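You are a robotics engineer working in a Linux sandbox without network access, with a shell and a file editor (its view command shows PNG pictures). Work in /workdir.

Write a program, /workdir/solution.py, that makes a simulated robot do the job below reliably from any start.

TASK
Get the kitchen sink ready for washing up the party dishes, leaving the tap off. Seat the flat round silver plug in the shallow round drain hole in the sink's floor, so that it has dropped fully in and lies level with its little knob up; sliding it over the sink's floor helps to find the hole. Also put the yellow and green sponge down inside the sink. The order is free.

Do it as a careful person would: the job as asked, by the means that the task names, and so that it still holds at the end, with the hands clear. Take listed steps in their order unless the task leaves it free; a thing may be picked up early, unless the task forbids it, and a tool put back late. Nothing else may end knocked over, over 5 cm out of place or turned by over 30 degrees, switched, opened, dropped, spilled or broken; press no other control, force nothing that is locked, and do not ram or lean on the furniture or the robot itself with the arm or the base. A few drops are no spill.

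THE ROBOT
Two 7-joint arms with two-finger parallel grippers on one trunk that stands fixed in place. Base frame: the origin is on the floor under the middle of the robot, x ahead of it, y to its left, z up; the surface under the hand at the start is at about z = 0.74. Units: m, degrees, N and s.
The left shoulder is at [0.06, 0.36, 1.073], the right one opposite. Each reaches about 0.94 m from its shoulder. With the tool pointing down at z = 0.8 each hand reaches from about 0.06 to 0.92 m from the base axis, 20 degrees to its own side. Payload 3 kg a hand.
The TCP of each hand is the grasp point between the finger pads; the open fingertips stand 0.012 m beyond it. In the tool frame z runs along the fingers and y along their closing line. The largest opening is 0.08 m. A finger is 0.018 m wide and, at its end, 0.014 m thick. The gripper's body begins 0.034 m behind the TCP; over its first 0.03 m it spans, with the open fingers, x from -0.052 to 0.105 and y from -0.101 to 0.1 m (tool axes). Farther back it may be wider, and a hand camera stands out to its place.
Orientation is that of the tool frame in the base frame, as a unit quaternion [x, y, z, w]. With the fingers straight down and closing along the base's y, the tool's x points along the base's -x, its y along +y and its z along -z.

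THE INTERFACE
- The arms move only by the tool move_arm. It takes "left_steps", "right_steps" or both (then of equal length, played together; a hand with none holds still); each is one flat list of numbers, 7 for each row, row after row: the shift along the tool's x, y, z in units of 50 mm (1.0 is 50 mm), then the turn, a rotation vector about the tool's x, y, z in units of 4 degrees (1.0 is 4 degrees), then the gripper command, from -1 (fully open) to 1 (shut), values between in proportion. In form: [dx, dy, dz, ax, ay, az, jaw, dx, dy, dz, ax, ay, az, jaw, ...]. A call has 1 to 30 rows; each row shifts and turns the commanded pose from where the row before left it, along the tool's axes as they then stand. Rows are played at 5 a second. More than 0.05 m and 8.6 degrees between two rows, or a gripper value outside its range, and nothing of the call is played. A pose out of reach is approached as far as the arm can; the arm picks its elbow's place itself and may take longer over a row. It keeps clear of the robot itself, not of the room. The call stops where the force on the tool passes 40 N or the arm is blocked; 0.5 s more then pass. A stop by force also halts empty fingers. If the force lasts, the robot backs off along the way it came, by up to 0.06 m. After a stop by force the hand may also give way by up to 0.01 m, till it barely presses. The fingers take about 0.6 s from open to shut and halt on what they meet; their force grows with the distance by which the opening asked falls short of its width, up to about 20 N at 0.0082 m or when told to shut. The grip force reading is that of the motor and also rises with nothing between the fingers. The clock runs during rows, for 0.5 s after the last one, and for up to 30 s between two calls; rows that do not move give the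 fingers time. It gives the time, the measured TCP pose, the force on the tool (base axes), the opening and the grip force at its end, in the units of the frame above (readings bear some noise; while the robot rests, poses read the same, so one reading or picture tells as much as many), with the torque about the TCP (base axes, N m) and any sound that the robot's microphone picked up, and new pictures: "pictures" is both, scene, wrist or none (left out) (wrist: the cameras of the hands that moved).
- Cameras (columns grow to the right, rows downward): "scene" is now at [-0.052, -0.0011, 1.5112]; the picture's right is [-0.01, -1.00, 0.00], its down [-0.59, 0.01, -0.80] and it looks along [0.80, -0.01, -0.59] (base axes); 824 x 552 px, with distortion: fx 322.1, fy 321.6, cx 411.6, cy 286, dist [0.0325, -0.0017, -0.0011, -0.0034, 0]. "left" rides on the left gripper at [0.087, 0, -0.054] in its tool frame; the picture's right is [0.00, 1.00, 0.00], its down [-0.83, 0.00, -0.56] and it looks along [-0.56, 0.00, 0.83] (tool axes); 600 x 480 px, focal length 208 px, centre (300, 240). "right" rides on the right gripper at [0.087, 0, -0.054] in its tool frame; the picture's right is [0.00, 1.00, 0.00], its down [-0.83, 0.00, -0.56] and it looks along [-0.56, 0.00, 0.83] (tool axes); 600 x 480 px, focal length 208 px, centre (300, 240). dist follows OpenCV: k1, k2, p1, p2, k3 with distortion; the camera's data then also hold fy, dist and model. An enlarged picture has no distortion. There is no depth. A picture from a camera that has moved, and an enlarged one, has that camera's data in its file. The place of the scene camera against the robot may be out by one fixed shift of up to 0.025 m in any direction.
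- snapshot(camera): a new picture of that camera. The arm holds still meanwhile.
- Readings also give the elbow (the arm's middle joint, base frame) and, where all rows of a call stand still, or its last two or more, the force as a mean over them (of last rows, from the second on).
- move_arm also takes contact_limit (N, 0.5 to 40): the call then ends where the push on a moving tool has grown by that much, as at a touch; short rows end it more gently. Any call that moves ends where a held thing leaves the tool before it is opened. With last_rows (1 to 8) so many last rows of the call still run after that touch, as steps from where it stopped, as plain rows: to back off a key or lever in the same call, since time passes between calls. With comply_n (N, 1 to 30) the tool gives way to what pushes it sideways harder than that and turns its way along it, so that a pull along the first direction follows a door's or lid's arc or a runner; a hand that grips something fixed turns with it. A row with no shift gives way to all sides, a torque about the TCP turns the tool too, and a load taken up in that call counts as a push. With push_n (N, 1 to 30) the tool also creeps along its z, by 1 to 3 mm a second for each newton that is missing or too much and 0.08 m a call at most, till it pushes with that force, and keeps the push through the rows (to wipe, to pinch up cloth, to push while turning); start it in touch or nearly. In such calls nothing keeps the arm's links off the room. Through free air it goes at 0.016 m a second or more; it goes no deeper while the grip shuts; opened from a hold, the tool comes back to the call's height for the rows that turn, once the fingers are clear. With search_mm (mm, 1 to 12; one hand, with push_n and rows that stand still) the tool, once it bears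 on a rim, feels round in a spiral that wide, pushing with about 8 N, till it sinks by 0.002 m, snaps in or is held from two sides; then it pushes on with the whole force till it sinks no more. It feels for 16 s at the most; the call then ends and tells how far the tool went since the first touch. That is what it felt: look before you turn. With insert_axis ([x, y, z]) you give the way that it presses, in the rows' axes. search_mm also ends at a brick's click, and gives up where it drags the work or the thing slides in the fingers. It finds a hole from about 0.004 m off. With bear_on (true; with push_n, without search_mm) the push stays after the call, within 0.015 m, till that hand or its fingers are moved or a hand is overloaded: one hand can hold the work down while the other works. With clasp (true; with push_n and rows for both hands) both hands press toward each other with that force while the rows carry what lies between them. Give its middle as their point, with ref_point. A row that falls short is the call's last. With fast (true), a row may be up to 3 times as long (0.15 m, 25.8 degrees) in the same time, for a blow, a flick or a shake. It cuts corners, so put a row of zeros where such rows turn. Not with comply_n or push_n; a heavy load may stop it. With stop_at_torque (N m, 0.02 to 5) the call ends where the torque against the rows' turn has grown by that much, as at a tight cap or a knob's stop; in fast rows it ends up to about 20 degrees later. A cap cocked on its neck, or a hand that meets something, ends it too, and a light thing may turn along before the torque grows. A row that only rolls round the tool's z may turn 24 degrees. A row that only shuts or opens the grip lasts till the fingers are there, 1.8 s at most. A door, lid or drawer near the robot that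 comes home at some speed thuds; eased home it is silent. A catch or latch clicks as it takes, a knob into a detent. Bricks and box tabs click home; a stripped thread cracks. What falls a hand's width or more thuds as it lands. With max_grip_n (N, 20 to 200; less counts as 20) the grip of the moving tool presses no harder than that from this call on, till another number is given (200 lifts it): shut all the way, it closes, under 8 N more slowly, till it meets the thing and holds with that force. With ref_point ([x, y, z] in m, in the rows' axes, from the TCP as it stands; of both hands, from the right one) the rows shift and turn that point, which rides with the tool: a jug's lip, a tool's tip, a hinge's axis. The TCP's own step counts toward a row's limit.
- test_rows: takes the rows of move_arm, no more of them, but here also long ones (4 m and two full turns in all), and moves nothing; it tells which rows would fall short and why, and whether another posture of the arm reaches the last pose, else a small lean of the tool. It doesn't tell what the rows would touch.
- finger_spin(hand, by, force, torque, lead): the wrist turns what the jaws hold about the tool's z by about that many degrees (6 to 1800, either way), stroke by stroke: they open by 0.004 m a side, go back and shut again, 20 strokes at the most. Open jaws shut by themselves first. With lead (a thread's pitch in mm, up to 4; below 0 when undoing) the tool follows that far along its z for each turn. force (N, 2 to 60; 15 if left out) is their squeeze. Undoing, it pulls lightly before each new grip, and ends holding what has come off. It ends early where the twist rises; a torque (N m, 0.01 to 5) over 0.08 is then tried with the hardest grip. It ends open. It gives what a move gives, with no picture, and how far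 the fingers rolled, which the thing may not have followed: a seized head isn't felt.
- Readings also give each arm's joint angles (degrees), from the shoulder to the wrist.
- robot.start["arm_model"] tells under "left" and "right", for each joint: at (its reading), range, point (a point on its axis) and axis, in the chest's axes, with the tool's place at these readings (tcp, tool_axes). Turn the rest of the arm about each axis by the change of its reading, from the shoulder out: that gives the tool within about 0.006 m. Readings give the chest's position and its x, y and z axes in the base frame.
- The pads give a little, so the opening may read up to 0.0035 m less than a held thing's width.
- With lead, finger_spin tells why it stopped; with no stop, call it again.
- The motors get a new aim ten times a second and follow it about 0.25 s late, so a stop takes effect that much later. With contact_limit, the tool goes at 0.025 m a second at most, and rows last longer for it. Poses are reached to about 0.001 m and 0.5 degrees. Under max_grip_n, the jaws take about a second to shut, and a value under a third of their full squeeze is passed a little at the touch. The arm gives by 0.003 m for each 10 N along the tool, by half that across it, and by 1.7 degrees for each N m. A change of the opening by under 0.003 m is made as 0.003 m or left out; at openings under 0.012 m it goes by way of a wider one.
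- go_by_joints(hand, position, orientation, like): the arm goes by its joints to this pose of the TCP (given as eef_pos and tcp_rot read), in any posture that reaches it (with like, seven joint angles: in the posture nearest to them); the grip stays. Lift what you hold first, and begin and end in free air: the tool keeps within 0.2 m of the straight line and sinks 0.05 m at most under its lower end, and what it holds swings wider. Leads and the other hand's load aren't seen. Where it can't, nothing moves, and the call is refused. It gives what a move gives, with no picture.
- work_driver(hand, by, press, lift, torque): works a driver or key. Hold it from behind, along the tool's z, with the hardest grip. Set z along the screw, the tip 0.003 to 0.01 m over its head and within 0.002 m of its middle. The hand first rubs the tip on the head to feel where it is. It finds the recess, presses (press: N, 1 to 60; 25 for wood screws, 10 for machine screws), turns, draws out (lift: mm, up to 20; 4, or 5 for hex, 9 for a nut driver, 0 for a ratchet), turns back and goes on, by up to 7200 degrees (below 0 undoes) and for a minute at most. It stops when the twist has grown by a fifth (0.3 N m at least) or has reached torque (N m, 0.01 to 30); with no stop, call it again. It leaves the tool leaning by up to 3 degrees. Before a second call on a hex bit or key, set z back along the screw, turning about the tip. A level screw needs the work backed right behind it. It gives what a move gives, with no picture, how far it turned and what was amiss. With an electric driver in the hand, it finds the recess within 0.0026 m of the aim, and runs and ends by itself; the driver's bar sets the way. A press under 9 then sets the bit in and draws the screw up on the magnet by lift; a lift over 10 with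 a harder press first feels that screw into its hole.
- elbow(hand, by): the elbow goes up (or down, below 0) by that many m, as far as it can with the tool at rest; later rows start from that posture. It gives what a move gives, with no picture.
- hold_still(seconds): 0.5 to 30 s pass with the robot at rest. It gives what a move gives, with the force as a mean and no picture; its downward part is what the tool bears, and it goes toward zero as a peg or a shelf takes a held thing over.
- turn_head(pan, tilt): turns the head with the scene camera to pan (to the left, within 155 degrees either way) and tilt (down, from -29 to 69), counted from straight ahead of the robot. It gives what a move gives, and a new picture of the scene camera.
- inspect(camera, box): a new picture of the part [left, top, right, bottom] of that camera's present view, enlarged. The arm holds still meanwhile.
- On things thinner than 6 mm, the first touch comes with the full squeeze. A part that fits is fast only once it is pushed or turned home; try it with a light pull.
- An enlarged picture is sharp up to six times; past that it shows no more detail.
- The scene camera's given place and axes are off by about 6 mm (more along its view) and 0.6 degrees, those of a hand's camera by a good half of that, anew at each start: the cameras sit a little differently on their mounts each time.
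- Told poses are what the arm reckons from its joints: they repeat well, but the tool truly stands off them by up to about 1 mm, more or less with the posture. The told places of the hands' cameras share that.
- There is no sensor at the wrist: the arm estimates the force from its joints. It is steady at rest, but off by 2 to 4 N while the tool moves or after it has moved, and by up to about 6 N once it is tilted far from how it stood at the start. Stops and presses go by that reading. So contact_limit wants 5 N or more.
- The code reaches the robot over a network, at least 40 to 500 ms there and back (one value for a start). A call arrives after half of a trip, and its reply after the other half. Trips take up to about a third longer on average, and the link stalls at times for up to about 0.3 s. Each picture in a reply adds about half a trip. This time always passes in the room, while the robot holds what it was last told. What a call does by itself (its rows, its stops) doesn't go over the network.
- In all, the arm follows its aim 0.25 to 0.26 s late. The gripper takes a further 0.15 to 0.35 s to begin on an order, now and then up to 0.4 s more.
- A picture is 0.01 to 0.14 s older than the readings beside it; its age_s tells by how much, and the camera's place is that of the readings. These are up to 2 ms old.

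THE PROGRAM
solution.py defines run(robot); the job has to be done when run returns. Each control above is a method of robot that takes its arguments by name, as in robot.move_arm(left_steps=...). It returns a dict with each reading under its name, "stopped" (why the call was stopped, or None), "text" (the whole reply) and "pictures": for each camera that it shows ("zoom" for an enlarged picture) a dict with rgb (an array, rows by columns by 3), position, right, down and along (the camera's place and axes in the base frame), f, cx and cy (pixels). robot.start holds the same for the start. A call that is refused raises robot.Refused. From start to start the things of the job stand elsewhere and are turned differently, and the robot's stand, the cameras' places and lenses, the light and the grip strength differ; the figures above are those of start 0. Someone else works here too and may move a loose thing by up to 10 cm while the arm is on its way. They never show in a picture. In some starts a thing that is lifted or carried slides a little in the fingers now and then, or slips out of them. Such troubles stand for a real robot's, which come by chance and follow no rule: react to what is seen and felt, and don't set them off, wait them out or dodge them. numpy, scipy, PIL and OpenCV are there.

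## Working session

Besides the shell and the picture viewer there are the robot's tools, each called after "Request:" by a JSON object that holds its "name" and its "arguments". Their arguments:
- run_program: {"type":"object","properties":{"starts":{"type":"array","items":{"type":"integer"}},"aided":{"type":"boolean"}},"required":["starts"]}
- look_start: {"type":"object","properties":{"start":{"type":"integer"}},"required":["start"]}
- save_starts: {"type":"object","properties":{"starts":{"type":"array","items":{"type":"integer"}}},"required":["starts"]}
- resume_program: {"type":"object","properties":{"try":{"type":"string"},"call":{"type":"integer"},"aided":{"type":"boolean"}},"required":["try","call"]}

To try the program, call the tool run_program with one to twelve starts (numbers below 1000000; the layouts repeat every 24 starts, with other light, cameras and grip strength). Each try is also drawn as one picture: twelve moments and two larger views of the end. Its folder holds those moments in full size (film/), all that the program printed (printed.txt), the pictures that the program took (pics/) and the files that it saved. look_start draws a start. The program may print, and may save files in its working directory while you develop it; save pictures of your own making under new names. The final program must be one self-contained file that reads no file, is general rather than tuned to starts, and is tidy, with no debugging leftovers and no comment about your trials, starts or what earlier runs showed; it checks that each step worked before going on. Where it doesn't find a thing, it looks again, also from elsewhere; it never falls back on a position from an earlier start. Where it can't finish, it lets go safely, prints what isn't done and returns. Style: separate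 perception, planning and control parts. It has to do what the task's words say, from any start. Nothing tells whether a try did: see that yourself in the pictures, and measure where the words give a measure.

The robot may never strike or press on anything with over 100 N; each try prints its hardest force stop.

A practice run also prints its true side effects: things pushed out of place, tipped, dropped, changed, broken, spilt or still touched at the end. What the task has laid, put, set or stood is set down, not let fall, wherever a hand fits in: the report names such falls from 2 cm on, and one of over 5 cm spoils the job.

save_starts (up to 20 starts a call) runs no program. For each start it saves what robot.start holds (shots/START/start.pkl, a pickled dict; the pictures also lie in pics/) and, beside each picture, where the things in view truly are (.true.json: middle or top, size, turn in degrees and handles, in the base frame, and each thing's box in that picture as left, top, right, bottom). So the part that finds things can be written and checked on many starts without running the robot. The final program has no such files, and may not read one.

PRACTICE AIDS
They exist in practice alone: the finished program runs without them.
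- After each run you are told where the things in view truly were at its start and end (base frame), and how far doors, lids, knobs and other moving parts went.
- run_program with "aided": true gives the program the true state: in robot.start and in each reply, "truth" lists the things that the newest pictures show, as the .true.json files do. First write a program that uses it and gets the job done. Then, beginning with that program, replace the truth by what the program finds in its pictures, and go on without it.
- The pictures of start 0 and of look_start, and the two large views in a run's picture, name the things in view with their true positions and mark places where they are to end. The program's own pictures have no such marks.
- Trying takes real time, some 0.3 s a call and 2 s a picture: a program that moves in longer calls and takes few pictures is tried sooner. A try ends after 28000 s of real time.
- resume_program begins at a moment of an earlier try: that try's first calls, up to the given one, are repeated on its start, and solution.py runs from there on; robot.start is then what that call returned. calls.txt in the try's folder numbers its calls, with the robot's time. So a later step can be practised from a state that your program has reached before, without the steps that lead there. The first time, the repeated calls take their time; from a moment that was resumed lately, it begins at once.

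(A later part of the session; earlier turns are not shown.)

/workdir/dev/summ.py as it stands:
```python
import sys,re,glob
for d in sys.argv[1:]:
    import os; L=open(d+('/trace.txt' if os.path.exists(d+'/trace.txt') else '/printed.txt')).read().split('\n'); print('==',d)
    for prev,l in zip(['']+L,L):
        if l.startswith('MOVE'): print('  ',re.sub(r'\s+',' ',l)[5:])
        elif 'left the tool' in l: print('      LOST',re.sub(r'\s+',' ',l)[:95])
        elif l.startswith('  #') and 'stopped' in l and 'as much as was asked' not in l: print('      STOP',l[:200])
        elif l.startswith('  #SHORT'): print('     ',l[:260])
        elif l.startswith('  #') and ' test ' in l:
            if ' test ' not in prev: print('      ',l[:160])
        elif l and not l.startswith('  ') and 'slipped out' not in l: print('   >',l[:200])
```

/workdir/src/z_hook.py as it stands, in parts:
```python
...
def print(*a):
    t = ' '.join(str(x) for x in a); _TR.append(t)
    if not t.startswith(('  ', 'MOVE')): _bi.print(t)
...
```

Request:
{"name": "run_program", "arguments": {"starts": [200,201,202,203,204,205,206,207,208,209,210,211], "aided": true}}

```text
start 200: the program ran to its end; ended at 208 s after 111 calls; force stops 0; side effects: none; picture: runs/019_start200/film.png
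truly, at the start (base frame, m): plug middle [0.784, 0.097, 0.923], turned -108.0 degrees; kitchen sink plug hole top [0.823, -0.39, 0.74], turned -90.0 degrees; sponge middle [0.614, 0.119, 0.926]; sink bowl inside top [0.793, -0.39, 0.74], turned -90.0 degrees; induction plate heat dial middle [0.577, 0.36, 0.947], turned to 210.0 degrees (shut 210.0, open 0.0); saucepan middle [0.701, 0.398, 1.024], turned -150.0 degrees; saucepan lid middle [0.773, 0.44, 1.09], turned -150.0 degrees; induction plate middle [0.753, 0.44, 0.942], turned -90.0 degrees; dish cloth middle [0.958, 0.11, 0.913], its own corners [[0.882, 0.187, 0.911], [0.881, 0.18, 0.913], [0.885, 0.181, 0.914], [0.889, 0.184, 0.916]], 27% lying open; top left drawer middle [0.725, 0.303, 0.778], slid to 0.0 (shut 0.0, open 0.475); induction plate cord middle [1.032, 0.295, 0.955]
truly, at the end (base frame, m): plug middle [0.823, -0.39, 0.753], turned -106.0 degrees; kitchen sink plug hole top [0.823, -0.39, 0.74], turned -90.0 degrees; sponge middle [0.763, -0.496, 0.756]; sink bowl inside top [0.793, -0.39, 0.74], turned -90.0 degrees; induction plate heat dial middle [0.577, 0.36, 0.947], turned to 210.0 degrees (shut 210.0, open 0.0)
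truly, parts that move: induction plate heat dial turns from 210 (shut) to 0 (open) degrees: 210 at the start, 210 to 210 on the way, 210 at the end; top left drawer slides from 0 (shut) to 475 (open) mm: 0 at the start, 0 to 0 on the way, 0 at the end; tap lever turns from 0 (shut) to 40 (open) degrees: 0 at the start, 0 to 0 on the way, 0 at the end; tap spout turns from 0 (shut) to 60 (open) degrees: 60 at the start, 60 to 60 on the way, 60 at the end; second left drawer slides from 0 (shut) to 475 (open) mm: 0 at the start, 0 to 0 on the way, 0 at the end; right sink cupboard door turns from 0 (shut) to 94 (open) degrees: 0 at the start, 0 to 0 on the way, 0 at the end
Trying the plug again: it is no longer where it was seen.
Trying the plug again: it slipped out of the fingers.
The plug is seated in the drain and the sponge lies in the sink.

start 201: the program ran to its end; ended at 260 s after 133 calls; force stops 0; side effects: none; picture: runs/019_start201/film.png
truly, at the start (base frame, m): plug middle [0.835, 0.157, 0.923], turned -105.0 degrees; kitchen sink plug hole top [0.823, -0.29, 0.74], turned -90.0 degrees; sponge middle [0.551, 0.288, 0.926]; sink bowl inside top [0.793, -0.29, 0.74], turned -90.0 degrees; induction plate heat dial middle [0.577, 0.46, 0.947], turned to 210.0 degrees (shut 210.0, open 0.0); tap spout middle [0.989, -0.357, 1.182], turned to 60.0 degrees (shut 0.0, open 60.0); saucepan lid middle [0.773, 0.54, 1.09], turned -150.0 degrees; saucepan middle [0.701, 0.498, 1.024], turned -150.0 degrees; dish cloth middle [0.958, 0.21, 0.913], its own corners [[0.882, 0.287, 0.911], [0.881, 0.28, 0.913], [0.885, 0.281, 0.914], [0.889, 0.284, 0.916]], 27% lying open
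truly, at the end (base frame, m): plug middle [0.825, -0.291, 0.753], turned -112.0 degrees; kitchen sink plug hole top [0.823, -0.29, 0.74], turned -90.0 degrees; sponge middle [0.795, -0.423, 0.756]; sink bowl inside top [0.793, -0.29, 0.74], turned -90.0 degrees; induction plate heat dial middle [0.577, 0.46, 0.947], turned to 210.0 degrees (shut 210.0, open 0.0)
truly, parts that move: induction plate heat dial turns from 210 (shut) to 0 (open) degrees: 210 at the start, 210 to 210 on the way, 210 at the end; tap spout turns from 0 (shut) to 60 (open) degrees: 60 at the start, 60 to 60 on the way, 60 at the end; tap lever turns from 0 (shut) to 40 (open) degrees: 0 at the start, 0 to 0 on the way, 0 at the end; top left drawer slides from 0 (shut) to 475 (open) mm: 0 at the start, 0 to 0 on the way, 0 at the end; second left drawer slides from 0 (shut) to 475 (open) mm: 0 at the start, 0 to 0 on the way, 0 at the end; right sink cupboard door turns from 0 (shut) to 94 (open) degrees: 0 at the start, 0 to 0 on the way, 0 at the end
Trying the plug again: it is no longer where it was seen.
The plug is seated in the drain and the sponge lies in the sink.

start 202: the program ran to its end; ended at 192 s after 85 calls; force stops 0; side effects: none; picture: runs/019_start202/film.png
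truly, at the start (base frame, m): plug middle [0.677, 0.239, 0.923], turned 13.0 degrees; kitchen sink plug hole top [0.823, -0.34, 0.74], turned -90.0 degrees; sponge middle [0.566, 0.185, 0.926]; sink bowl inside top [0.793, -0.34, 0.74], turned -90.0 degrees; induction plate heat dial middle [0.577, 0.41, 0.947], turned to 210.0 degrees (shut 210.0, open 0.0); saucepan middle [0.701, 0.448, 1.024], turned -150.0 degrees; saucepan lid middle [0.773, 0.49, 1.09], turned -150.0 degrees; dish cloth middle [0.958, 0.16, 0.913], its own corners [[0.882, 0.237, 0.911], [0.881, 0.23, 0.913], [0.885, 0.231, 0.914], [0.889, 0.234, 0.916]], 27% lying open; tap spout middle [0.989, -0.407, 1.182], turned to 60.0 degrees (shut 0.0, open 60.0); induction plate middle [0.753, 0.49, 0.942], turned -90.0 degrees; top left drawer middle [0.725, 0.353, 0.778], slid to 0.0 (shut 0.0, open 0.475)
truly, at the end (base frame, m): plug middle [0.824, -0.341, 0.753], turned 9.0 degrees; kitchen sink plug hole top [0.823, -0.34, 0.74], turned -90.0 degrees; sponge middle [0.795, -0.475, 0.756]; sink bowl inside top [0.793, -0.34, 0.74], turned -90.0 degrees; induction plate heat dial middle [0.577, 0.41, 0.947], turned to 210.0 degrees (shut 210.0, open 0.0)
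truly, parts that move: induction plate heat dial turns from 210 (shut) to 0 (open) degrees: 210 at the start, 210 to 210 on the way, 210 at the end; tap spout turns from 0 (shut) to 60 (open) degrees: 60 at the start, 60 to 60 on the way, 60 at the end; top left drawer slides from 0 (shut) to 475 (open) mm: 0 at the start, 0 to 0 on the way, 0 at the end; tap lever turns from 0 (shut) to 40 (open) degrees: 0 at the start, 0 to 0 on the way, 0 at the end; second left drawer slides from 0 (shut) to 475 (open) mm: 0 at the start, 0 to 0 on the way, 0 at the end; right sink cupboard door turns from 0 (shut) to 94 (open) degrees: 0 at the start, 0 to 0 on the way, 0 at the end
The plug is seated in the drain and the sponge lies in the sink.

start 203: the program ran to its end; ended at 124 s after 59 calls; force stops 0; side effects: none; picture: runs/019_start203/film.png
truly, at the start (base frame, m): plug middle [0.729, 0.037, 0.923], turned 145.0 degrees; kitchen sink plug hole top [0.823, -0.29, 0.74], turned -90.0 degrees; sponge middle [0.553, 0.229, 0.926]; sink bowl inside top [0.793, -0.29, 0.74], turned -90.0 degrees; induction plate heat dial middle [0.577, 0.46, 0.947], turned to 210.0 degrees (shut 210.0, open 0.0); dish cloth middle [0.958, 0.21, 0.913], its own corners [[0.882, 0.287, 0.911], [0.881, 0.28, 0.913], [0.885, 0.281, 0.914], [0.889, 0.284, 0.916]], 27% lying open; saucepan lid middle [0.773, 0.54, 1.09], turned -150.0 degrees; saucepan middle [0.701, 0.498, 1.024], turned -150.0 degrees; induction plate middle [0.753, 0.54, 0.942], turned -90.0 degrees
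truly, at the end (base frame, m): plug middle [0.824, -0.291, 0.753], turned 142.0 degrees; kitchen sink plug hole top [0.823, -0.29, 0.74], turned -90.0 degrees; sponge middle [0.791, -0.42, 0.756]; sink bowl inside top [0.793, -0.29, 0.74], turned -90.0 degrees; induction plate heat dial middle [0.577, 0.46, 0.947], turned to 210.0 degrees (shut 210.0, open 0.0)
truly, parts that move: induction plate heat dial turns from 210 (shut) to 0 (open) degrees: 210 at the start, 210 to 210 on the way, 210 at the end; tap lever turns from 0 (shut) to 40 (open) degrees: 0 at the start, 0 to 0 on the way, 0 at the end; tap spout turns from 0 (shut) to 60 (open) degrees: 60 at the start, 60 to 60 on the way, 60 at the end; top left drawer slides from 0 (shut) to 475 (open) mm: 0 at the start, 0 to 0 on the way, 0 at the end; second left drawer slides from 0 (shut) to 475 (open) mm: 0 at the start, 0 to 0 on the way, 0 at the end; right sink cupboard door turns from 0 (shut) to 94 (open) degrees: 0 at the start, 0 to 0 on the way, 0 at the end
The plug is seated in the drain and the sponge lies in the sink.

start 204: the program ran to its end; ended at 193 s after 85 calls; force stops 0; side effects: none; picture: runs/019_start204/film.png
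truly, at the start (base frame, m): plug middle [0.566, 0.134, 0.923], turned -14.0 degrees; kitchen sink plug hole top [0.823, -0.34, 0.74], turned -90.0 degrees; sponge middle [0.751, 0.128, 0.926]; sink bowl inside top [0.793, -0.34, 0.74], turned -90.0 degrees; induction plate heat dial middle [0.577, 0.41, 0.947], turned to 210.0 degrees (shut 210.0, open 0.0); saucepan lid middle [0.773, 0.49, 1.09], turned -150.0 degrees; saucepan middle [0.701, 0.448, 1.024], turned -150.0 degrees; tap spout middle [0.989, -0.407, 1.182], turned to 60.0 degrees (shut 0.0, open 60.0)
truly, at the end (base frame, m): plug middle [0.82, -0.34, 0.753], turned -12.0 degrees; kitchen sink plug hole top [0.823, -0.34, 0.74], turned -90.0 degrees; sponge middle [0.796, -0.469, 0.756]; sink bowl inside top [0.793, -0.34, 0.74], turned -90.0 degrees; induction plate heat dial middle [0.577, 0.41, 0.947], turned to 210.0 degrees (shut 210.0, open 0.0)
truly, parts that move: induction plate heat dial turns from 210 (shut) to 0 (open) degrees: 210 at the start, 210 to 210 on the way, 210 at the end; tap spout turns from 0 (shut) to 60 (open) degrees: 60 at the start, 60 to 60 on the way, 60 at the end; tap lever turns from 0 (shut) to 40 (open) degrees: 0 at the start, 0 to 0 on the way, 0 at the end; top left drawer slides from 0 (shut) to 475 (open) mm: 0 at the start, 0 to 0 on the way, 0 at the end; second left drawer slides from 0 (shut) to 475 (open) mm: 0 at the start, 0 to 0 on the way, 0 at the end; right sink cupboard door turns from 0 (shut) to 94 (open) degrees: 0 at the start, 0 to 0 on the way, 0 at the end
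Trying the plug again: it is no longer where it was seen.
The plug is seated in the drain and the sponge lies in the sink.

start 205: the program ran to its end; ended at 131 s after 61 calls; force stops 0; side effects: none; picture: runs/019_start205/film.png
truly, at the start (base frame, m): plug middle [0.695, 0.055, 0.923], turned -118.0 degrees; kitchen sink plug hole top [0.823, -0.34, 0.74], turned -90.0 degrees; sponge middle [0.54, 0.155, 0.926]; sink bowl inside top [0.793, -0.34, 0.74], turned -90.0 degrees; induction plate heat dial middle [0.577, 0.41, 0.947], turned to 210.0 degrees (shut 210.0, open 0.0); saucepan lid middle [0.773, 0.49, 1.09], turned -150.0 degrees; saucepan middle [0.701, 0.448, 1.024], turned -150.0 degrees; induction plate middle [0.753, 0.49, 0.942], turned -90.0 degrees
truly, at the end (base frame, m): plug middle [0.822, -0.342, 0.753], turned -122.0 degrees; kitchen sink plug hole top [0.823, -0.34, 0.74], turned -90.0 degrees; sponge middle [0.761, -0.222, 0.756]; sink bowl inside top [0.793, -0.34, 0.74], turned -90.0 degrees; induction plate heat dial middle [0.577, 0.41, 0.947], turned to 210.0 degrees (shut 210.0, open 0.0)
truly, parts that move: induction plate heat dial turns from 210 (shut) to 0 (open) degrees: 210 at the start, 210 to 210 on the way, 210 at the end; tap lever turns from 0 (shut) to 40 (open) degrees: 0 at the start, 0 to 0 on the way, 0 at the end; tap spout turns from 0 (shut) to 60 (open) degrees: 60 at the start, 60 to 60 on the way, 60 at the end; top left drawer slides from 0 (shut) to 475 (open) mm: 0 at the start, 0 to 0 on the way, 0 at the end; second left drawer slides from 0 (shut) to 475 (open) mm: 0 at the start, 0 to 0 on the way, 0 at the end; left sink cupboard door turns from 0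 (shut) to 94 (open) degrees: 0 at the start, 0 to 0 on the way, 0 at the end
The plug is seated in the drain and the sponge lies in the sink.

start 206: the program ran to its end; ended at 204 s after 102 calls; force stops 1, the hardest at 40 N; side effects: none; picture: runs/019_start206/film.png
truly, at the start (base frame, m): plug middle [0.656, 0.048, 0.923], turned -115.0 degrees; kitchen sink plug hole top [0.823, -0.29, 0.74], turned -90.0 degrees; sponge middle [0.763, 0.124, 0.926]; sink bowl inside top [0.793, -0.29, 0.74], turned -90.0 degrees; induction plate heat dial middle [0.577, 0.46, 0.947], turned to 210.0 degrees (shut 210.0, open 0.0); saucepan middle [0.701, 0.498, 1.024], turned -150.0 degrees; saucepan lid middle [0.773, 0.54, 1.09], turned -150.0 degrees; tap spout middle [0.989, -0.357, 1.182], turned to 60.0 degrees (shut 0.0, open 60.0); dish cloth middle [0.958, 0.21, 0.913], its own corners [[0.882, 0.287, 0.911], [0.881, 0.28, 0.913], [0.885, 0.281, 0.914], [0.889, 0.284, 0.916]], 27% lying open; induction plate middle [0.753, 0.54, 0.942], turned -90.0 degrees; top left drawer middle [0.725, 0.403, 0.778], slid to 0.0 (shut 0.0, open 0.475)
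truly, at the end (base frame, m): plug middle [0.822, -0.29, 0.753], turned -99.0 degrees; kitchen sink plug hole top [0.823, -0.29, 0.74], turned -90.0 degrees; sponge middle [0.798, -0.422, 0.756]; sink bowl inside top [0.793, -0.29, 0.74], turned -90.0 degrees; induction plate heat dial middle [0.577, 0.46, 0.947], turned to 210.0 degrees (shut 210.0, open 0.0)
truly, parts that move: induction plate heat dial turns from 210 (shut) to 0 (open) degrees: 210 at the start, 210 to 210 on the way, 210 at the end; tap spout turns from 0 (shut) to 60 (open) degrees: 60 at the start, 60 to 60 on the way, 60 at the end; top left drawer slides from 0 (shut) to 475 (open) mm: 0 at the start, 0 to 0 on the way, 0 at the end; tap lever turns from 0 (shut) to 40 (open) degrees: 0 at the start, 0 to 0 on the way, 0 at the end; second left drawer slides from 0 (shut) to 475 (open) mm: 0 at the start, 0 to 0 on the way, 0 at the end; right sink cupboard door turns from 0 (shut) to 94 (open) degrees: 0 at the start, 0 to 0 on the way, 0 at the end
Trying the plug again: it is no longer where it was seen.
Trying the plug again: the fingers do not hold it.
The plug is seated in the drain and the sponge lies in the sink.

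start 207: the program ran to its end; ended at 210 s after 107 calls; force stops 0; side effects: none; picture: runs/019_start207/film.png
truly, at the start (base frame, m): plug middle [0.588, 0.079, 0.923], turned 6.0 degrees; kitchen sink plug hole top [0.823, -0.34, 0.74], turned -90.0 degrees; sponge middle [0.638, 0.222, 0.926]; sink bowl inside top [0.793, -0.34, 0.74], turned -90.0 degrees; induction plate heat dial middle [0.577, 0.41, 0.947], turned to 210.0 degrees (shut 210.0, open 0.0)
truly, at the end (base frame, m): plug middle [0.821, -0.341, 0.753], turned 15.0 degrees; kitchen sink plug hole top [0.823, -0.34, 0.74], turned -90.0 degrees; sponge middle [0.791, -0.475, 0.756]; sink bowl inside top [0.793, -0.34, 0.74], turned -90.0 degrees; induction plate heat dial middle [0.577, 0.41, 0.947], turned to 210.0 degrees (shut 210.0, open 0.0)
truly, parts that move: induction plate heat dial turns from 210 (shut) to 0 (open) degrees: 210 at the start, 210 to 210 on the way, 210 at the end; tap lever turns from 0 (shut) to 40 (open) degrees: 0 at the start, 0 to 0 on the way, 0 at the end; tap spout turns from 0 (shut) to 60 (open) degrees: 60 at the start, 60 to 60 on the way, 60 at the end; top left drawer slides from 0 (shut) to 475 (open) mm: 0 at the start, 0 to 0 on the way, 0 at the end; second left drawer slides from 0 (shut) to 475 (open) mm: 0 at the start, 0 to 0 on the way, 0 at the end; right sink cupboard door turns from 0 (shut) to 94 (open) degrees: 0 at the start, 0 to 0 on the way, 0 at the end
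Trying the plug again: it is no longer between the fingers.
Trying the plug again: it slipped out of the fingers.
The plug is seated in the drain and the sponge lies in the sink.

start 208: the program ran to its end; ended at 188 s after 96 calls; force stops 0; side effects: none; picture: runs/019_start208/film.png
truly, at the start (base frame, m): plug middle [0.762, -0.011, 0.923], turned -14.0 degrees; kitchen sink plug hole top [0.823, -0.39, 0.74], turned -90.0 degrees; sponge middle [0.558, -0.04, 0.926]; sink bowl inside top [0.793, -0.39, 0.74], turned -90.0 degrees; induction plate heat dial middle [0.577, 0.36, 0.947], turned to 210.0 degrees (shut 210.0, open 0.0)
truly, at the end (base frame, m): plug middle [0.822, -0.388, 0.753], turned -14.0 degrees; kitchen sink plug hole top [0.823, -0.39, 0.74], turned -90.0 degrees; sponge middle [0.795, -0.518, 0.756]; sink bowl inside top [0.793, -0.39, 0.74], turned -90.0 degrees; induction plate heat dial middle [0.577, 0.36, 0.947], turned to 210.0 degrees (shut 210.0, open 0.0)
truly, parts that move: induction plate heat dial turns from 210 (shut) to 0 (open) degrees: 210 at the start, 210 to 210 on the way, 210 at the end; tap lever turns from 0 (shut) to 40 (open) degrees: 0 at the start, 0 to 0 on the way, 0 at the end; tap spout turns from 0 (shut) to 60 (open) degrees: 60 at the start, 60 to 60 on the way, 60 at the end; top left drawer slides from 0 (shut) to 475 (open) mm: 0 at the start, 0 to 0 on the way, 0 at the end; second left drawer slides from 0 (shut) to 475 (open) mm: 0 at the start, 0 to 0 on the way, 0 at the end; right sink cupboard door turns from 0 (shut) to 94 (open) degrees: 0 at the start, 0 to 0 on the way, 0 at the end
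Trying the plug again: it is no longer between the fingers.
The plug is seated in the drain and the sponge lies in the sink.

start 209: the program ran to its end; ended at 189 s after 85 calls; force stops 0; side effects: none; picture: runs/019_start209/film.png
truly, at the start (base frame, m): plug middle [0.758, 0.111, 0.923], turned 57.0 degrees; kitchen sink plug hole top [0.823, -0.34, 0.74], turned -90.0 degrees; sponge middle [0.61, 0.13, 0.926]; sink bowl inside top [0.793, -0.34, 0.74], turned -90.0 degrees; induction plate heat dial middle [0.577, 0.41, 0.947], turned to 210.0 degrees (shut 210.0, open 0.0); saucepan middle [0.701, 0.448, 1.024], turned -150.0 degrees
truly, at the end (base frame, m): plug middle [0.825, -0.341, 0.753], turned 59.0 degrees; kitchen sink plug hole top [0.823, -0.34, 0.74], turned -90.0 degrees; sponge middle [0.795, -0.474, 0.756]; sink bowl inside top [0.793, -0.34, 0.74], turned -90.0 degrees; induction plate heat dial middle [0.577, 0.41, 0.947], turned to 210.0 degrees (shut 210.0, open 0.0)
truly, parts that move: induction plate heat dial turns from 210 (shut) to 0 (open) degrees: 210 at the start, 210 to 210 on the way, 210 at the end; tap lever turns from 0 (shut) to 40 (open) degrees: 0 at the start, 0 to 0 on the way, 0 at the end; tap spout turns from 0 (shut) to 60 (open) degrees: 60 at the start, 60 to 60 on the way, 60 at the end; top left drawer slides from 0 (shut) to 475 (open) mm: 0 at the start, 0 to 0 on the way, 0 at the end; second left drawer slides from 0 (shut) to 475 (open) mm: 0 at the start, 0 to 0 on the way, 0 at the end; right sink cupboard door turns from 0 (shut) to 94 (open) degrees: 0 at the start, 0 to 0 on the way, 0 at the end
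The plug is seated in the drain and the sponge lies in the sink.

start 210: the program ran to its end; ended at 169 s after 71 calls; force stops 0; side effects: none; picture: runs/019_start210/film.png
truly, at the start (base frame, m): plug middle [0.931, -0.047, 0.923], turned 98.0 degrees; kitchen sink plug hole top [0.823, -0.39, 0.74], turned -90.0 degrees; sponge middle [0.778, 0.208, 0.926]; sink bowl inside top [0.793, -0.39, 0.74], turned -90.0 degrees; induction plate heat dial middle [0.577, 0.36, 0.947], turned to 210.0 degrees (shut 210.0, open 0.0); saucepan lid middle [0.773, 0.44, 1.09], turned -150.0 degrees; saucepan middle [0.701, 0.398, 1.024], turned -150.0 degrees; induction plate middle [0.753, 0.44, 0.942], turned -90.0 degrees
truly, at the end (base frame, m): plug middle [1.002, -0.074, 0.923], turned 96.0 degrees; kitchen sink plug hole top [0.823, -0.39, 0.74], turned -90.0 degrees; sponge middle [0.794, -0.524, 0.756]; sink bowl inside top [0.793, -0.39, 0.74], turned -90.0 degrees; induction plate heat dial middle [0.577, 0.36, 0.947], turned to 210.0 degrees (shut 210.0, open 0.0)
truly, parts that move: induction plate heat dial turns from 210 (shut) to 0 (open) degrees: 210 at the start, 210 to 210 on the way, 210 at the end; tap lever turns from 0 (shut) to 40 (open) degrees: 0 at the start, 0 to 0 on the way, 0 at the end; tap spout turns from 0 (shut) to 60 (open) degrees: 60 at the start, 60 to 60 on the way, 60 at the end; top left drawer slides from 0 (shut) to 475 (open) mm: 0 at the start, 0 to 0 on the way, 0 at the end; second left drawer slides from 0 (shut) to 475 (open) mm: 0 at the start, 0 to 0 on the way, 0 at the end; right sink cupboard door turns from 0 (shut) to 94 (open) degrees: 0 at the start, 0 to 0 on the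 way, 0 at the end
Trying the plug again: it is no longer where it was seen.
Neither hand can get at the plug.
Neither hand can get at the plug.
Not done: the plug is not seated in the drain.

start 211: the program ran to its end; ended at 201 s after 90 calls; force stops 0; side effects: none; picture: runs/019_start211/film.png
truly, at the start (base frame, m): plug middle [0.657, 0.135, 0.923], turned -141.0 degrees; kitchen sink plug hole top [0.823, -0.39, 0.74], turned -90.0 degrees; sponge middle [0.681, -0.059, 0.926]; sink bowl inside top [0.793, -0.39, 0.74], turned -90.0 degrees; induction plate heat dial middle [0.577, 0.36, 0.947], turned to 210.0 degrees (shut 210.0, open 0.0); saucepan lid middle [0.773, 0.44, 1.09], turned -150.0 degrees; saucepan middle [0.701, 0.398, 1.024], turned -150.0 degrees; induction plate middle [0.753, 0.44, 0.942], turned -90.0 degrees
truly, at the end (base frame, m): plug middle [0.82, -0.392, 0.753], turned -138.0 degrees; kitchen sink plug hole top [0.823, -0.39, 0.74], turned -90.0 degrees; sponge middle [0.797, -0.531, 0.756]; sink bowl inside top [0.793, -0.39, 0.74], turned -90.0 degrees; induction plate heat dial middle [0.577, 0.36, 0.947], turned to 210.0 degrees (shut 210.0, open 0.0)
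truly, parts that move: induction plate heat dial turns from 210 (shut) to 0 (open) degrees: 210 at the start, 210 to 210 on the way, 210 at the end; tap lever turns from 0 (shut) to 40 (open) degrees: 0 at the start, 0 to 0 on the way, 0 at the end; tap spout turns from 0 (shut) to 60 (open) degrees: 60 at the start, 60 to 60 on the way, 60 at the end; top left drawer slides from 0 (shut) to 475 (open) mm: 0 at the start, 0 to 0 on the way, 0 at the end; second left drawer slides from 0 (shut) to 475 (open) mm: 0 at the start, 0 to 0 on the way, 0 at the end; right sink cupboard door turns from 0 (shut) to 94 (open) degrees: 0 at the start, 0 to 0 on the way, 0 at the end
Trying the plug again: it is no longer where it was seen.
The plug is seated in the drain and the sponge lies in the sink.
```

```bash
cd /workdir; python3 dev/summ.py runs/019_* | grep -v "plug is seated" | cut -c1-150; echo; grep -B12 "passed its limit" runs/019_start206/trace.txt | cut -c1-150; grep -B5 "no longer between" runs/019_start20[78]/trace.txt | cut -c1-170
```

```text
== runs/019_start200
   plug left carry [0.786 0.095 0.93 ] y-20 p0 -> [0.712 0.004 0.93 ] y-20 p0 gaps 0.047 0.047
   > Trying the plug again: it is no longer where it was seen.
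   plug left carry [0.8 0.189 0.93 ] y-133 p0 -> [0.71 0.003 0.93 ] y-133 p0 gaps 0.047 0.047
   plug right carry [0.711 0.007 0.93 ] y29 p0 -> [ 0.822 -0.389 0.76 ] y31 p0 gaps 0.047 0.050
      LOST  #60 t113.0 r rows 3 -> [0.7101, 0.0047, 0.9535] w 0.0000 F [-1.3, -0.2, -0.4] E [0.35, -0.3, 1
   plug right carry [0.711 0.005 0.93 ] y44 p0 -> [ 0.822 -0.389 0.76 ] y46 p0 gaps 0.047 0.050
   sponge right carry [0.611 0.117 0.929] y106 p0 -> [ 0.764 -0.5 0.759] y136 p0 gaps 0.046 0.023
== runs/019_start201
   plug left carry [0.836 0.152 0.932] y-150 p-10 -> [0.691 0.042 0.932] y-150 p-10 gaps 0.049 0.049
   plug right carry [0.691 0.043 0.93 ] y33 p0 -> [ 0.823 -0.29 0.76 ] y30 p0 gaps 0.047 0.050
   > Trying the plug again: it is no longer where it was seen.
   plug left carry [0.732 0.113 0.93 ] y-20 p0 -> [0.679 0.063 0.93 ] y-20 p0 gaps 0.047 0.047
   plug right carry [0.679 0.064 0.93 ] y34 p0 -> [ 0.823 -0.29 0.76 ] y30 p0 gaps 0.047 0.050
   sponge left carry [0.549 0.283 0.929] y-40 p0 -> [0.573 0.184 0.929] y-40 p0 gaps 0.046 0.046
   sponge right carry [0.573 0.181 0.929] y-40 p0 -> [ 0.793 -0.42 0.759] y-75 p0 gaps 0.046 0.033
== runs/019_start202
   plug left carry [0.676 0.237 0.93 ] y-131 p0 -> [0.67 0.07 0.93] y-131 p0 gaps 0.046 0.047
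   plug right carry [0.671 0.071 0.93 ] y-10 p0 -> [ 0.823 -0.34 0.76 ] y-14 p0 gaps 0.047 0.050
   sponge right carry [0.565 0.182 0.929] y63 p0 -> [ 0.795 -0.471 0.759] y-74 p0 gaps 0.046 0.033
== runs/019_start203
   plug right carry [0.73 0.037 0.93 ] y136 p0 -> [ 0.823 -0.29 0.76 ] y134 p0 gaps 0.047 0.050
   sponge right carry [0.553 0.228 0.929] y83 p0 -> [ 0.791 -0.42 0.759] y-76 p0 gaps 0.046 0.033
== runs/019_start204
   plug right carry [0.567 0.135 0.93 ] y44 p0 -> [ 0.825 -0.34 0.76 ] y46 p0 gaps 0.047 0.050
   > Trying the plug again: it is no longer where it was seen.
   plug right carry [0.631 0.151 0.93 ] y-3 p0 -> [ 0.825 -0.34 0.76 ] y1 p0 gaps 0.047 0.050
   sponge left carry [0.752 0.123 0.929] y-45 p0 -> [0.678 0.065 0.929] y-45 p0 gaps 0.046 0.046
   sponge right carry [0.675 0.067 0.929] y-46 p0 -> [ 0.797 -0.47 0.759] y-74 p0 gaps 0.046 0.033
== runs/019_start205
   plug right carry [0.695 0.054 0.93 ] y48 p0 -> [ 0.822 -0.341 0.76 ] y45 p0 gaps 0.047 0.050
   sponge right carry [0.539 0.15 0.929] y100 p0 -> [ 0.762 -0.231 0.759] y105 p0 gaps 0.046 0.022
== runs/019_start206
   plug right carry [0.657 0.05 0.93 ] y34 p0 -> [ 0.823 -0.289 0.76 ] y31 p0 gaps 0.047 0.050
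   > Trying the plug again: it is no longer where it was seen.
   plug right carry [0.612 0.117 0.93 ] y116 p0 -> [ 0.823 -0.289 0.76 ] y121 p0 gaps 0.047 0.050
      STOP   #34 t67.1 r rows 1  -> [0.6112, 0.1152, 0.9292] w 0.0319 F [-0.9, 0.6, -0.2] E [0.3, -0.23, 1.25] stopped in row 1 (right hand): the forc
   > Trying the plug again: the fingers do not hold it.
   plug right carry [0.612 0.117 0.93 ] y41 p0 -> [ 0.823 -0.289 0.76 ] y46 p0 gaps 0.047 0.050
   sponge left carry [0.758 0.124 0.929] y-85 p0 -> [0.671 0.072 0.929] y-85 p0 gaps 0.046 0.046
   sponge right carry [0.67 0.07 0.929] y95 p0 -> [ 0.796 -0.419 0.759] y-74 p0 gaps 0.046 0.033
== runs/019_start207
   plug right carry [0.59 0.078 0.93 ] y40 p0 -> [ 0.823 -0.341 0.76 ] y45 p0 gaps 0.047 0.050
   > Trying the plug again: it is no longer between the fingers.
   plug right carry [0.547 0.02 0.93 ] y8 p0 -> [ 0.823 -0.341 0.76 ] y15 p0 gaps 0.047 0.050
      LOST  #39 t73.6 r rows 3 -> [0.5466, 0.0206, 0.9549] w 0.0000 F [0.3, -1.5, -1.0] E [0.23, -0.28, 1.
   plug right carry [0.549 0.02 0.93 ] y-7 p0 -> [ 0.823 -0.341 0.76 ] y0 p0 gaps 0.047 0.050
   sponge left carry [0.638 0.224 0.929] y-131 p0 -> [0.585 0.169 0.929] y-131 p0 gaps 0.046 0.046
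   sponge right carry [0.583 0.164 0.929] y48 p0 -> [ 0.793 -0.471 0.759] y-75 p0 gaps 0.046 0.033
== runs/019_start208
   plug right carry [ 0.762 -0.01 0.93 ] y26 p0 -> [ 0.823 -0.389 0.76 ] y31 p0 gaps 0.047 0.050
   > Trying the plug again: it is no longer between the fingers.
   plug left carry [0.812 0.026 0.932] y-159 p-20 -> [ 0.724 -0.011 0.932] y-159 p-20 gaps 0.045 0.045
   plug right carry [ 0.725 -0.01 0.93 ] y-17 p0 -> [ 0.823 -0.389 0.76 ] y-14 p0 gaps 0.047 0.050
   sponge right carry [ 0.557 -0.041 0.929] y-33 p0 -> [ 0.796 -0.52 0.759] y-74 p0 gaps 0.046 0.033
== runs/019_start209
   plug left carry [0.759 0.108 0.93 ] y10 p0 -> [0.712 0.009 0.93 ] y10 p0 gaps 0.047 0.047
   plug right carry [0.711 0.01 0.93 ] y30 p0 -> [ 0.824 -0.34 0.76 ] y31 p0 gaps 0.047 0.050
   sponge right carry [0.609 0.128 0.929] y-14 p0 -> [ 0.796 -0.471 0.759] y-74 p0 gaps 0.046 0.033
== runs/019_start210
   plug right carry [ 0.928 -0.048 0.932] y200 p-45 -> [ 0.743 -0.054 0.932] y200 p-45 gaps 0.017 0.017
   > Trying the plug again: it is no longer where it was seen.
   > Neither hand can get at the plug.
   sponge left carry [0.775 0.209 0.932] y-67 p-20 -> [0.649 0.102 0.932] y-67 p-20 gaps 0.034 0.044
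   sponge right carry [0.646 0.098 0.929] y-67 p0 -> [ 0.795 -0.521 0.759] y-74 p0 gaps 0.046 0.033
   > Neither hand can get at the plug.
   > Not done: the plug is not seated in the drain.
== runs/019_start211
   plug right carry [0.656 0.132 0.93 ] y-5 p0 -> [ 0.821 -0.391 0.76 ] y1 p0 gaps 0.047 0.050
   > Trying the plug again: it is no longer where it was seen.
   plug left carry [0.646 0.21 0.93 ] y-134 p0 -> [0.596 0.16 0.93 ] y-134 p0 gaps 0.047 0.047
   plug right carry [0.6 0.162 0.93 ] y134 p0 -> [ 0.821 -0.391 0.76 ] y136 p0 gaps 0.047 0.050
   sponge right carry [ 0.678 -0.062 0.929] y-11 p0 -> [ 0.794 -0.522 0.759] y-74 p0 gaps 0.046 0.033

    see #23 sponge top r0.350 [0.7617 0.1228] err [-1.3, -1.2] yaw 1 h 0.032 true [0.763, 0.124, 0.926] tilt None top 0.942
MOVE plug right carry [0.612 0.117 0.93 ] y116 p0 -> [ 0.823 -0.289  0.76 ] y121 p0 gaps 0.047 0.050
  #25 t50.0 r rows 12  -> [0.5869, 0.0955, 1.2012] w 0.0800 F [-0.9, -1.8, 1.5] E [0.26, -0.23, 1.3] 
  #26 t59.2 r rows 22 12 -> [0.6126, 0.1176, 0.9927] w 0.0800 F [-0.4, 0.7, 0.7] E [0.29, -0.23, 1.27] 
    see #27 plug top r0.040 [0.611  0.1155] err [-1.0, -0.5] true [0.612, 0.116, 0.923] tilt 0 top None
  #28 t60.6 r rows 3  -> [0.612, 0.1157, 0.9678] w 0.0800 F [0.9, -0.3, 1.3] E [0.29, -0.23, 1.26] 
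  #29 t62.3 r rows 3 12 -> [0.6117, 0.1162, 0.9401] w 0.0800 F [-2.2, -1.7, -0.8] E [0.3, -0.23, 1.25] 
    see #30 plug top r0.040 [0.6102 0.1159] err [-1.8, -0.1] true [0.612, 0.116, 0.923] tilt 0 top None
    in place plug True err [-1.0, -0.5] true [0.612, 0.116, 0.923] tilt 0 top None
  #31 t63.8 r rows 1  -> [0.6121, 0.1157, 0.9396] w 0.0400 F [-1.4, -1.7, -0.8] E [0.3, -0.23, 1.25] 
  #32 t65.4 r rows 5 6 -> [0.6113, 0.1153, 0.929] w 0.0401 F [-1.5, -0.1, 4.0] E [0.3, -0.23, 1.25] 
  #33 t66.2 r rows 1  -> [0.6113, 0.1153, 0.929] w 0.0401 F [-2.0, -0.6, 3.0] E [0.3, -0.23, 1.25] 
  #34 t67.1 r rows 1  -> [0.6112, 0.1152, 0.9292] w 0.0319 F [-0.9, 0.6, -0.2] E [0.3, -0.23, 1.25] stopped in row 1 (right hand): the force on the to
runs/019_start207/trace.txt-  #20 t43.1 r rows 3  -> [0.5869, 0.0798, 0.966] w 0.0799 F [-0.4, 0.6, -1.5] E [0.27, -0.25, 1.3] 
runs/019_start207/trace.txt-  #21 t44.8 r rows 3 12 -> [0.5872, 0.08, 0.9374] w 0.0799 F [0.7, 0.4, -1.3] E [0.28, -0.25, 1.29] 
runs/019_start207/trace.txt-    see #22 plug top r0.040 None true [0.546, 0.02, 0.923] tilt 0 top None
runs/019_start207/trace.txt-    in place plug False err [42.9, 59.2] true [0.546, 0.02, 0.923] tilt 0 top None
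runs/019_start207/trace.txt-  #23 t46.7 r rows 5  -> [0.5871, 0.0797, 0.978] w 0.0799 F [0.2, -0.7, -2.9] E [0.26, -0.25, 1.3] 
runs/019_start207/trace.txt:Trying the plug again: it is no longer between the fingers.
--
runs/019_start208/trace.txt-  #20 t41.5 r rows 4  -> [0.7745, 0.0006, 0.966] w 0.0800 F [0.3, -2.1, 1.1] E [0.35, -0.22, 1.12] 
runs/019_start208/trace.txt-  #21 t43.2 r rows 3 12 -> [0.7748, 0.0007, 0.9384] w 0.0800 F [1.8, -0.7, 0.0] E [0.35, -0.22, 1.14] 
runs/019_start208/trace.txt-    see #22 plug top r0.040 [0.8058 0.025 ] err [-6.2, -3.0] true [0.812, 0.028, 0.923] tilt 0 top None
runs/019_start208/trace.txt-    in place plug False err [-36.1, -27.3] true [0.812, 0.028, 0.923] tilt 0 top None
runs/019_start208/trace.txt-  #23 t45.1 r rows 5  -> [0.7656, -0.0038, 0.9776] w 0.0800 F [0.3, 2.8, -1.2] E [0.34, -0.23, 1.18] 
runs/019_start208/trace.txt:Trying the plug again: it is no longer between the fingers.
```

```bash
cd /workdir && grep -h "stopped in row" runs/*/trace.txt runs/*/printed.txt 2>/dev/null | sed 's/.*stopped in row [0-9]* ([a-z]* hand)//' | cut -c1-250 | sort | uniq -c | sort -rn | head; grep -h SHORT runs/*/trace.txt runs/*/printed.txt | cut -c1-400 | head -5; ls runs/011_start0; grep -rh "commanded" runs/00*/printed.txt runs/01[0-3]*/printed.txt | cut -c1-420 | sed 's/^.*stopped/stopped/' | sort | uniq | awk 'length>150' | head -5
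```

```text
    158 : the force on the tool changed by as much as was asked; the 
     73 : the force on the tool changed by as much as was asked; the c
     72 : the force on the tool changed by as much as was asked; the
     17 : the force on the tool changed by as muc
     12 : the held thing left the tool; the commanded pose is now the
      6 : the held thing left the tool; the commanded pose is now the 
      5 : the force on the tool passed its limit at 40 N (the reading
      3 : the held thing left the tool; the commanded pose is now the measured one
      3 : the force on the tool passed its limit at 40 N (the readings
      3 : the force on the tool changed by as mu
calls.txt
film
film.png
log.pkl
pics
printed.txt
solution.py
stopped in row 12 (right hand): the force on the tool changed by as much as was asked; the commanded pose now lies on the row's line, as far along as the tool got
```

```bash
cd /workdir && cat > solution.py <<'E'
import numpy as np
def run(robot):
    def go(rows, **k):
        r = robot.move_arm(right_steps=[float(x) for x in np.ravel(rows)], **k)
        print(r['right_eef_pos'], '|', r['stopped'], '|', [l for l in r['text'].split('\n') if not l.startswith(('left_', 'right_', 'chest', 'time', 'head'))])
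        return r
    r = go([[0]*6+[-1]]); print(list(r))
    go([[-0.8,0,0,0,0,0,-1]]*8)
    go([[0]*6+[-1]])
    go([[0.8,0,0,0,0,0,-1]]*1)
    go([[0.8,0,0,0,0,0,-1]]*7)
    go([[0]*6+[-1]])
    for d in (0.02,0.02,0.02,0.02,-0.02,-0.02,-0.02,-0.02): 
        r = robot.move_arm(right_steps=[0,0,d,0,0,0,-1]); print(d*50, r['right_eef_pos'])
E
```

```text
(no output)
```

Request:
{"name": "run_program", "arguments": {"starts": [0], "aided": true}}

```text
start 0: the program ran to its end; ended at 18 s after 14 calls; force stops 0; side effects: none; picture: runs/020_start0/film.png
truly, at the start (base frame, m): plug middle [0.815, 0.141, 0.923], turned 96.0 degrees; kitchen sink plug hole top [0.823, -0.29, 0.74], turned -90.0 degrees; sponge middle [0.682, 0.1, 0.926]; sink bowl inside top [0.793, -0.29, 0.74], turned -90.0 degrees; induction plate heat dial middle [0.577, 0.46, 0.947], turned to 210.0 degrees (shut 210.0, open 0.0); saucepan middle [0.701, 0.498, 1.024], turned -150.0 degrees; saucepan lid middle [0.773, 0.54, 1.09], turned -150.0 degrees; dish cloth middle [0.958, 0.21, 0.913], its own corners [[0.882, 0.287, 0.911], [0.881, 0.28, 0.913], [0.885, 0.281, 0.914], [0.889, 0.284, 0.916]], 27% lying open; tap spout middle [0.989, -0.357, 1.182], turned to 60.0 degrees (shut 0.0, open 60.0); induction plate middle [0.753, 0.54, 0.942], turned -90.0 degrees; top left drawer middle [0.725, 0.403, 0.778], slid to 0.0 (shut 0.0, open 0.475)
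truly, at the end (base frame, m): plug middle [0.815, 0.141, 0.923], turned 96.0 degrees; kitchen sink plug hole top [0.823, -0.29, 0.74], turned -90.0 degrees; sponge middle [0.682, 0.1, 0.926]; sink bowl inside top [0.793, -0.29, 0.74], turned -90.0 degrees; induction plate heat dial middle [0.577, 0.46, 0.947], turned to 210.0 degrees (shut 210.0, open 0.0); saucepan middle [0.701, 0.498, 1.024], turned -150.0 degrees; saucepan lid middle [0.773, 0.54, 1.09], turned -150.0 degrees; dish cloth middle [0.958, 0.21, 0.913], its own corners [[0.882, 0.287, 0.911], [0.881, 0.28, 0.913], [0.885, 0.281, 0.914], [0.889, 0.284, 0.916]], 27% lying open; induction plate middle [0.753, 0.54, 0.942], turned -90.0 degrees; top left drawer middle [0.725, 0.403, 0.778], slid to 0.0 (shut 0.0, open 0.475)
truly, parts that move: induction plate heat dial turns from 210 (shut) to 0 (open) degrees: 210 at the start, 210 to 210 on the way, 210 at the end; tap spout turns from 0 (shut) to 60 (open) degrees: 60 at the start, 60 to 60 on the way, 60 at the end; top left drawer slides from 0 (shut) to 475 (open) mm: 0 at the start, 0 to 0 on the way, 0 at the end; tap lever turns from 0 (shut) to 40 (open) degrees: 0 at the start, 0 to 0 on the way, 0 at the end
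[0.6153, -0.2984, 1.1775] | None | ["right joints allow a turn about the tool's z of: [110.0, -210.0]"]
['stopped', 'text', 'time', 'left_eef_pos', 'left_tcp_rot', 'left_force', 'left_mean force', 'left_ft_torque', 'left_gripper_width', 'left_finger_force', 'left_joint angles', 'left_elbow', 'right_eef_pos', 'right_tcp_rot', 'right_force', 'right_mean force', 'right_ft_torque', 'right_gripper_width', 'right_finger_force', 'right_joint angles', 'right_elbow', "right joints allow a turn about the tool's z of", 'chest position', 'chest axes', 'head pan, tilt', 'truth', 'pictures']
[0.7941, -0.2987, 1.1763] | None | ['right hand out of reach, approached as far as the arm can: row 5 (row 5: the arm is stretched; short by 0.021 m and 0.0 degrees)', "right joints allow a turn about the tool's z of: [110.0, -220.0]"]
[0.7938, -0.2987, 1.1766] | None | ["right joints allow a turn about the tool's z of: [110.0, -220.0]"]
[0.754, -0.299, 1.1767] | None | ["right joints allow a turn about the tool's z of: [120.0, -220.0]"]
[0.4757, -0.2976, 1.1756] | None | ["right joints allow a turn about the tool's z of: [120.0, -280.0]"]
[0.4739, -0.2989, 1.1761] | None | ["right joints allow a turn about the tool's z of: [120.0, -280.0]"]
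1.0 [0.4738, -0.2986, 1.1749]
1.0 [0.4738, -0.2989, 1.1739]
1.0 [0.4739, -0.2988, 1.1728]
1.0 [0.4739, -0.2987, 1.1719]
-1.0 [0.4738, -0.2988, 1.1728]
-1.0 [0.4739, -0.2988, 1.1739]
-1.0 [0.4736, -0.2987, 1.1746]
-1.0 [0.4739, -0.2985, 1.176]
```

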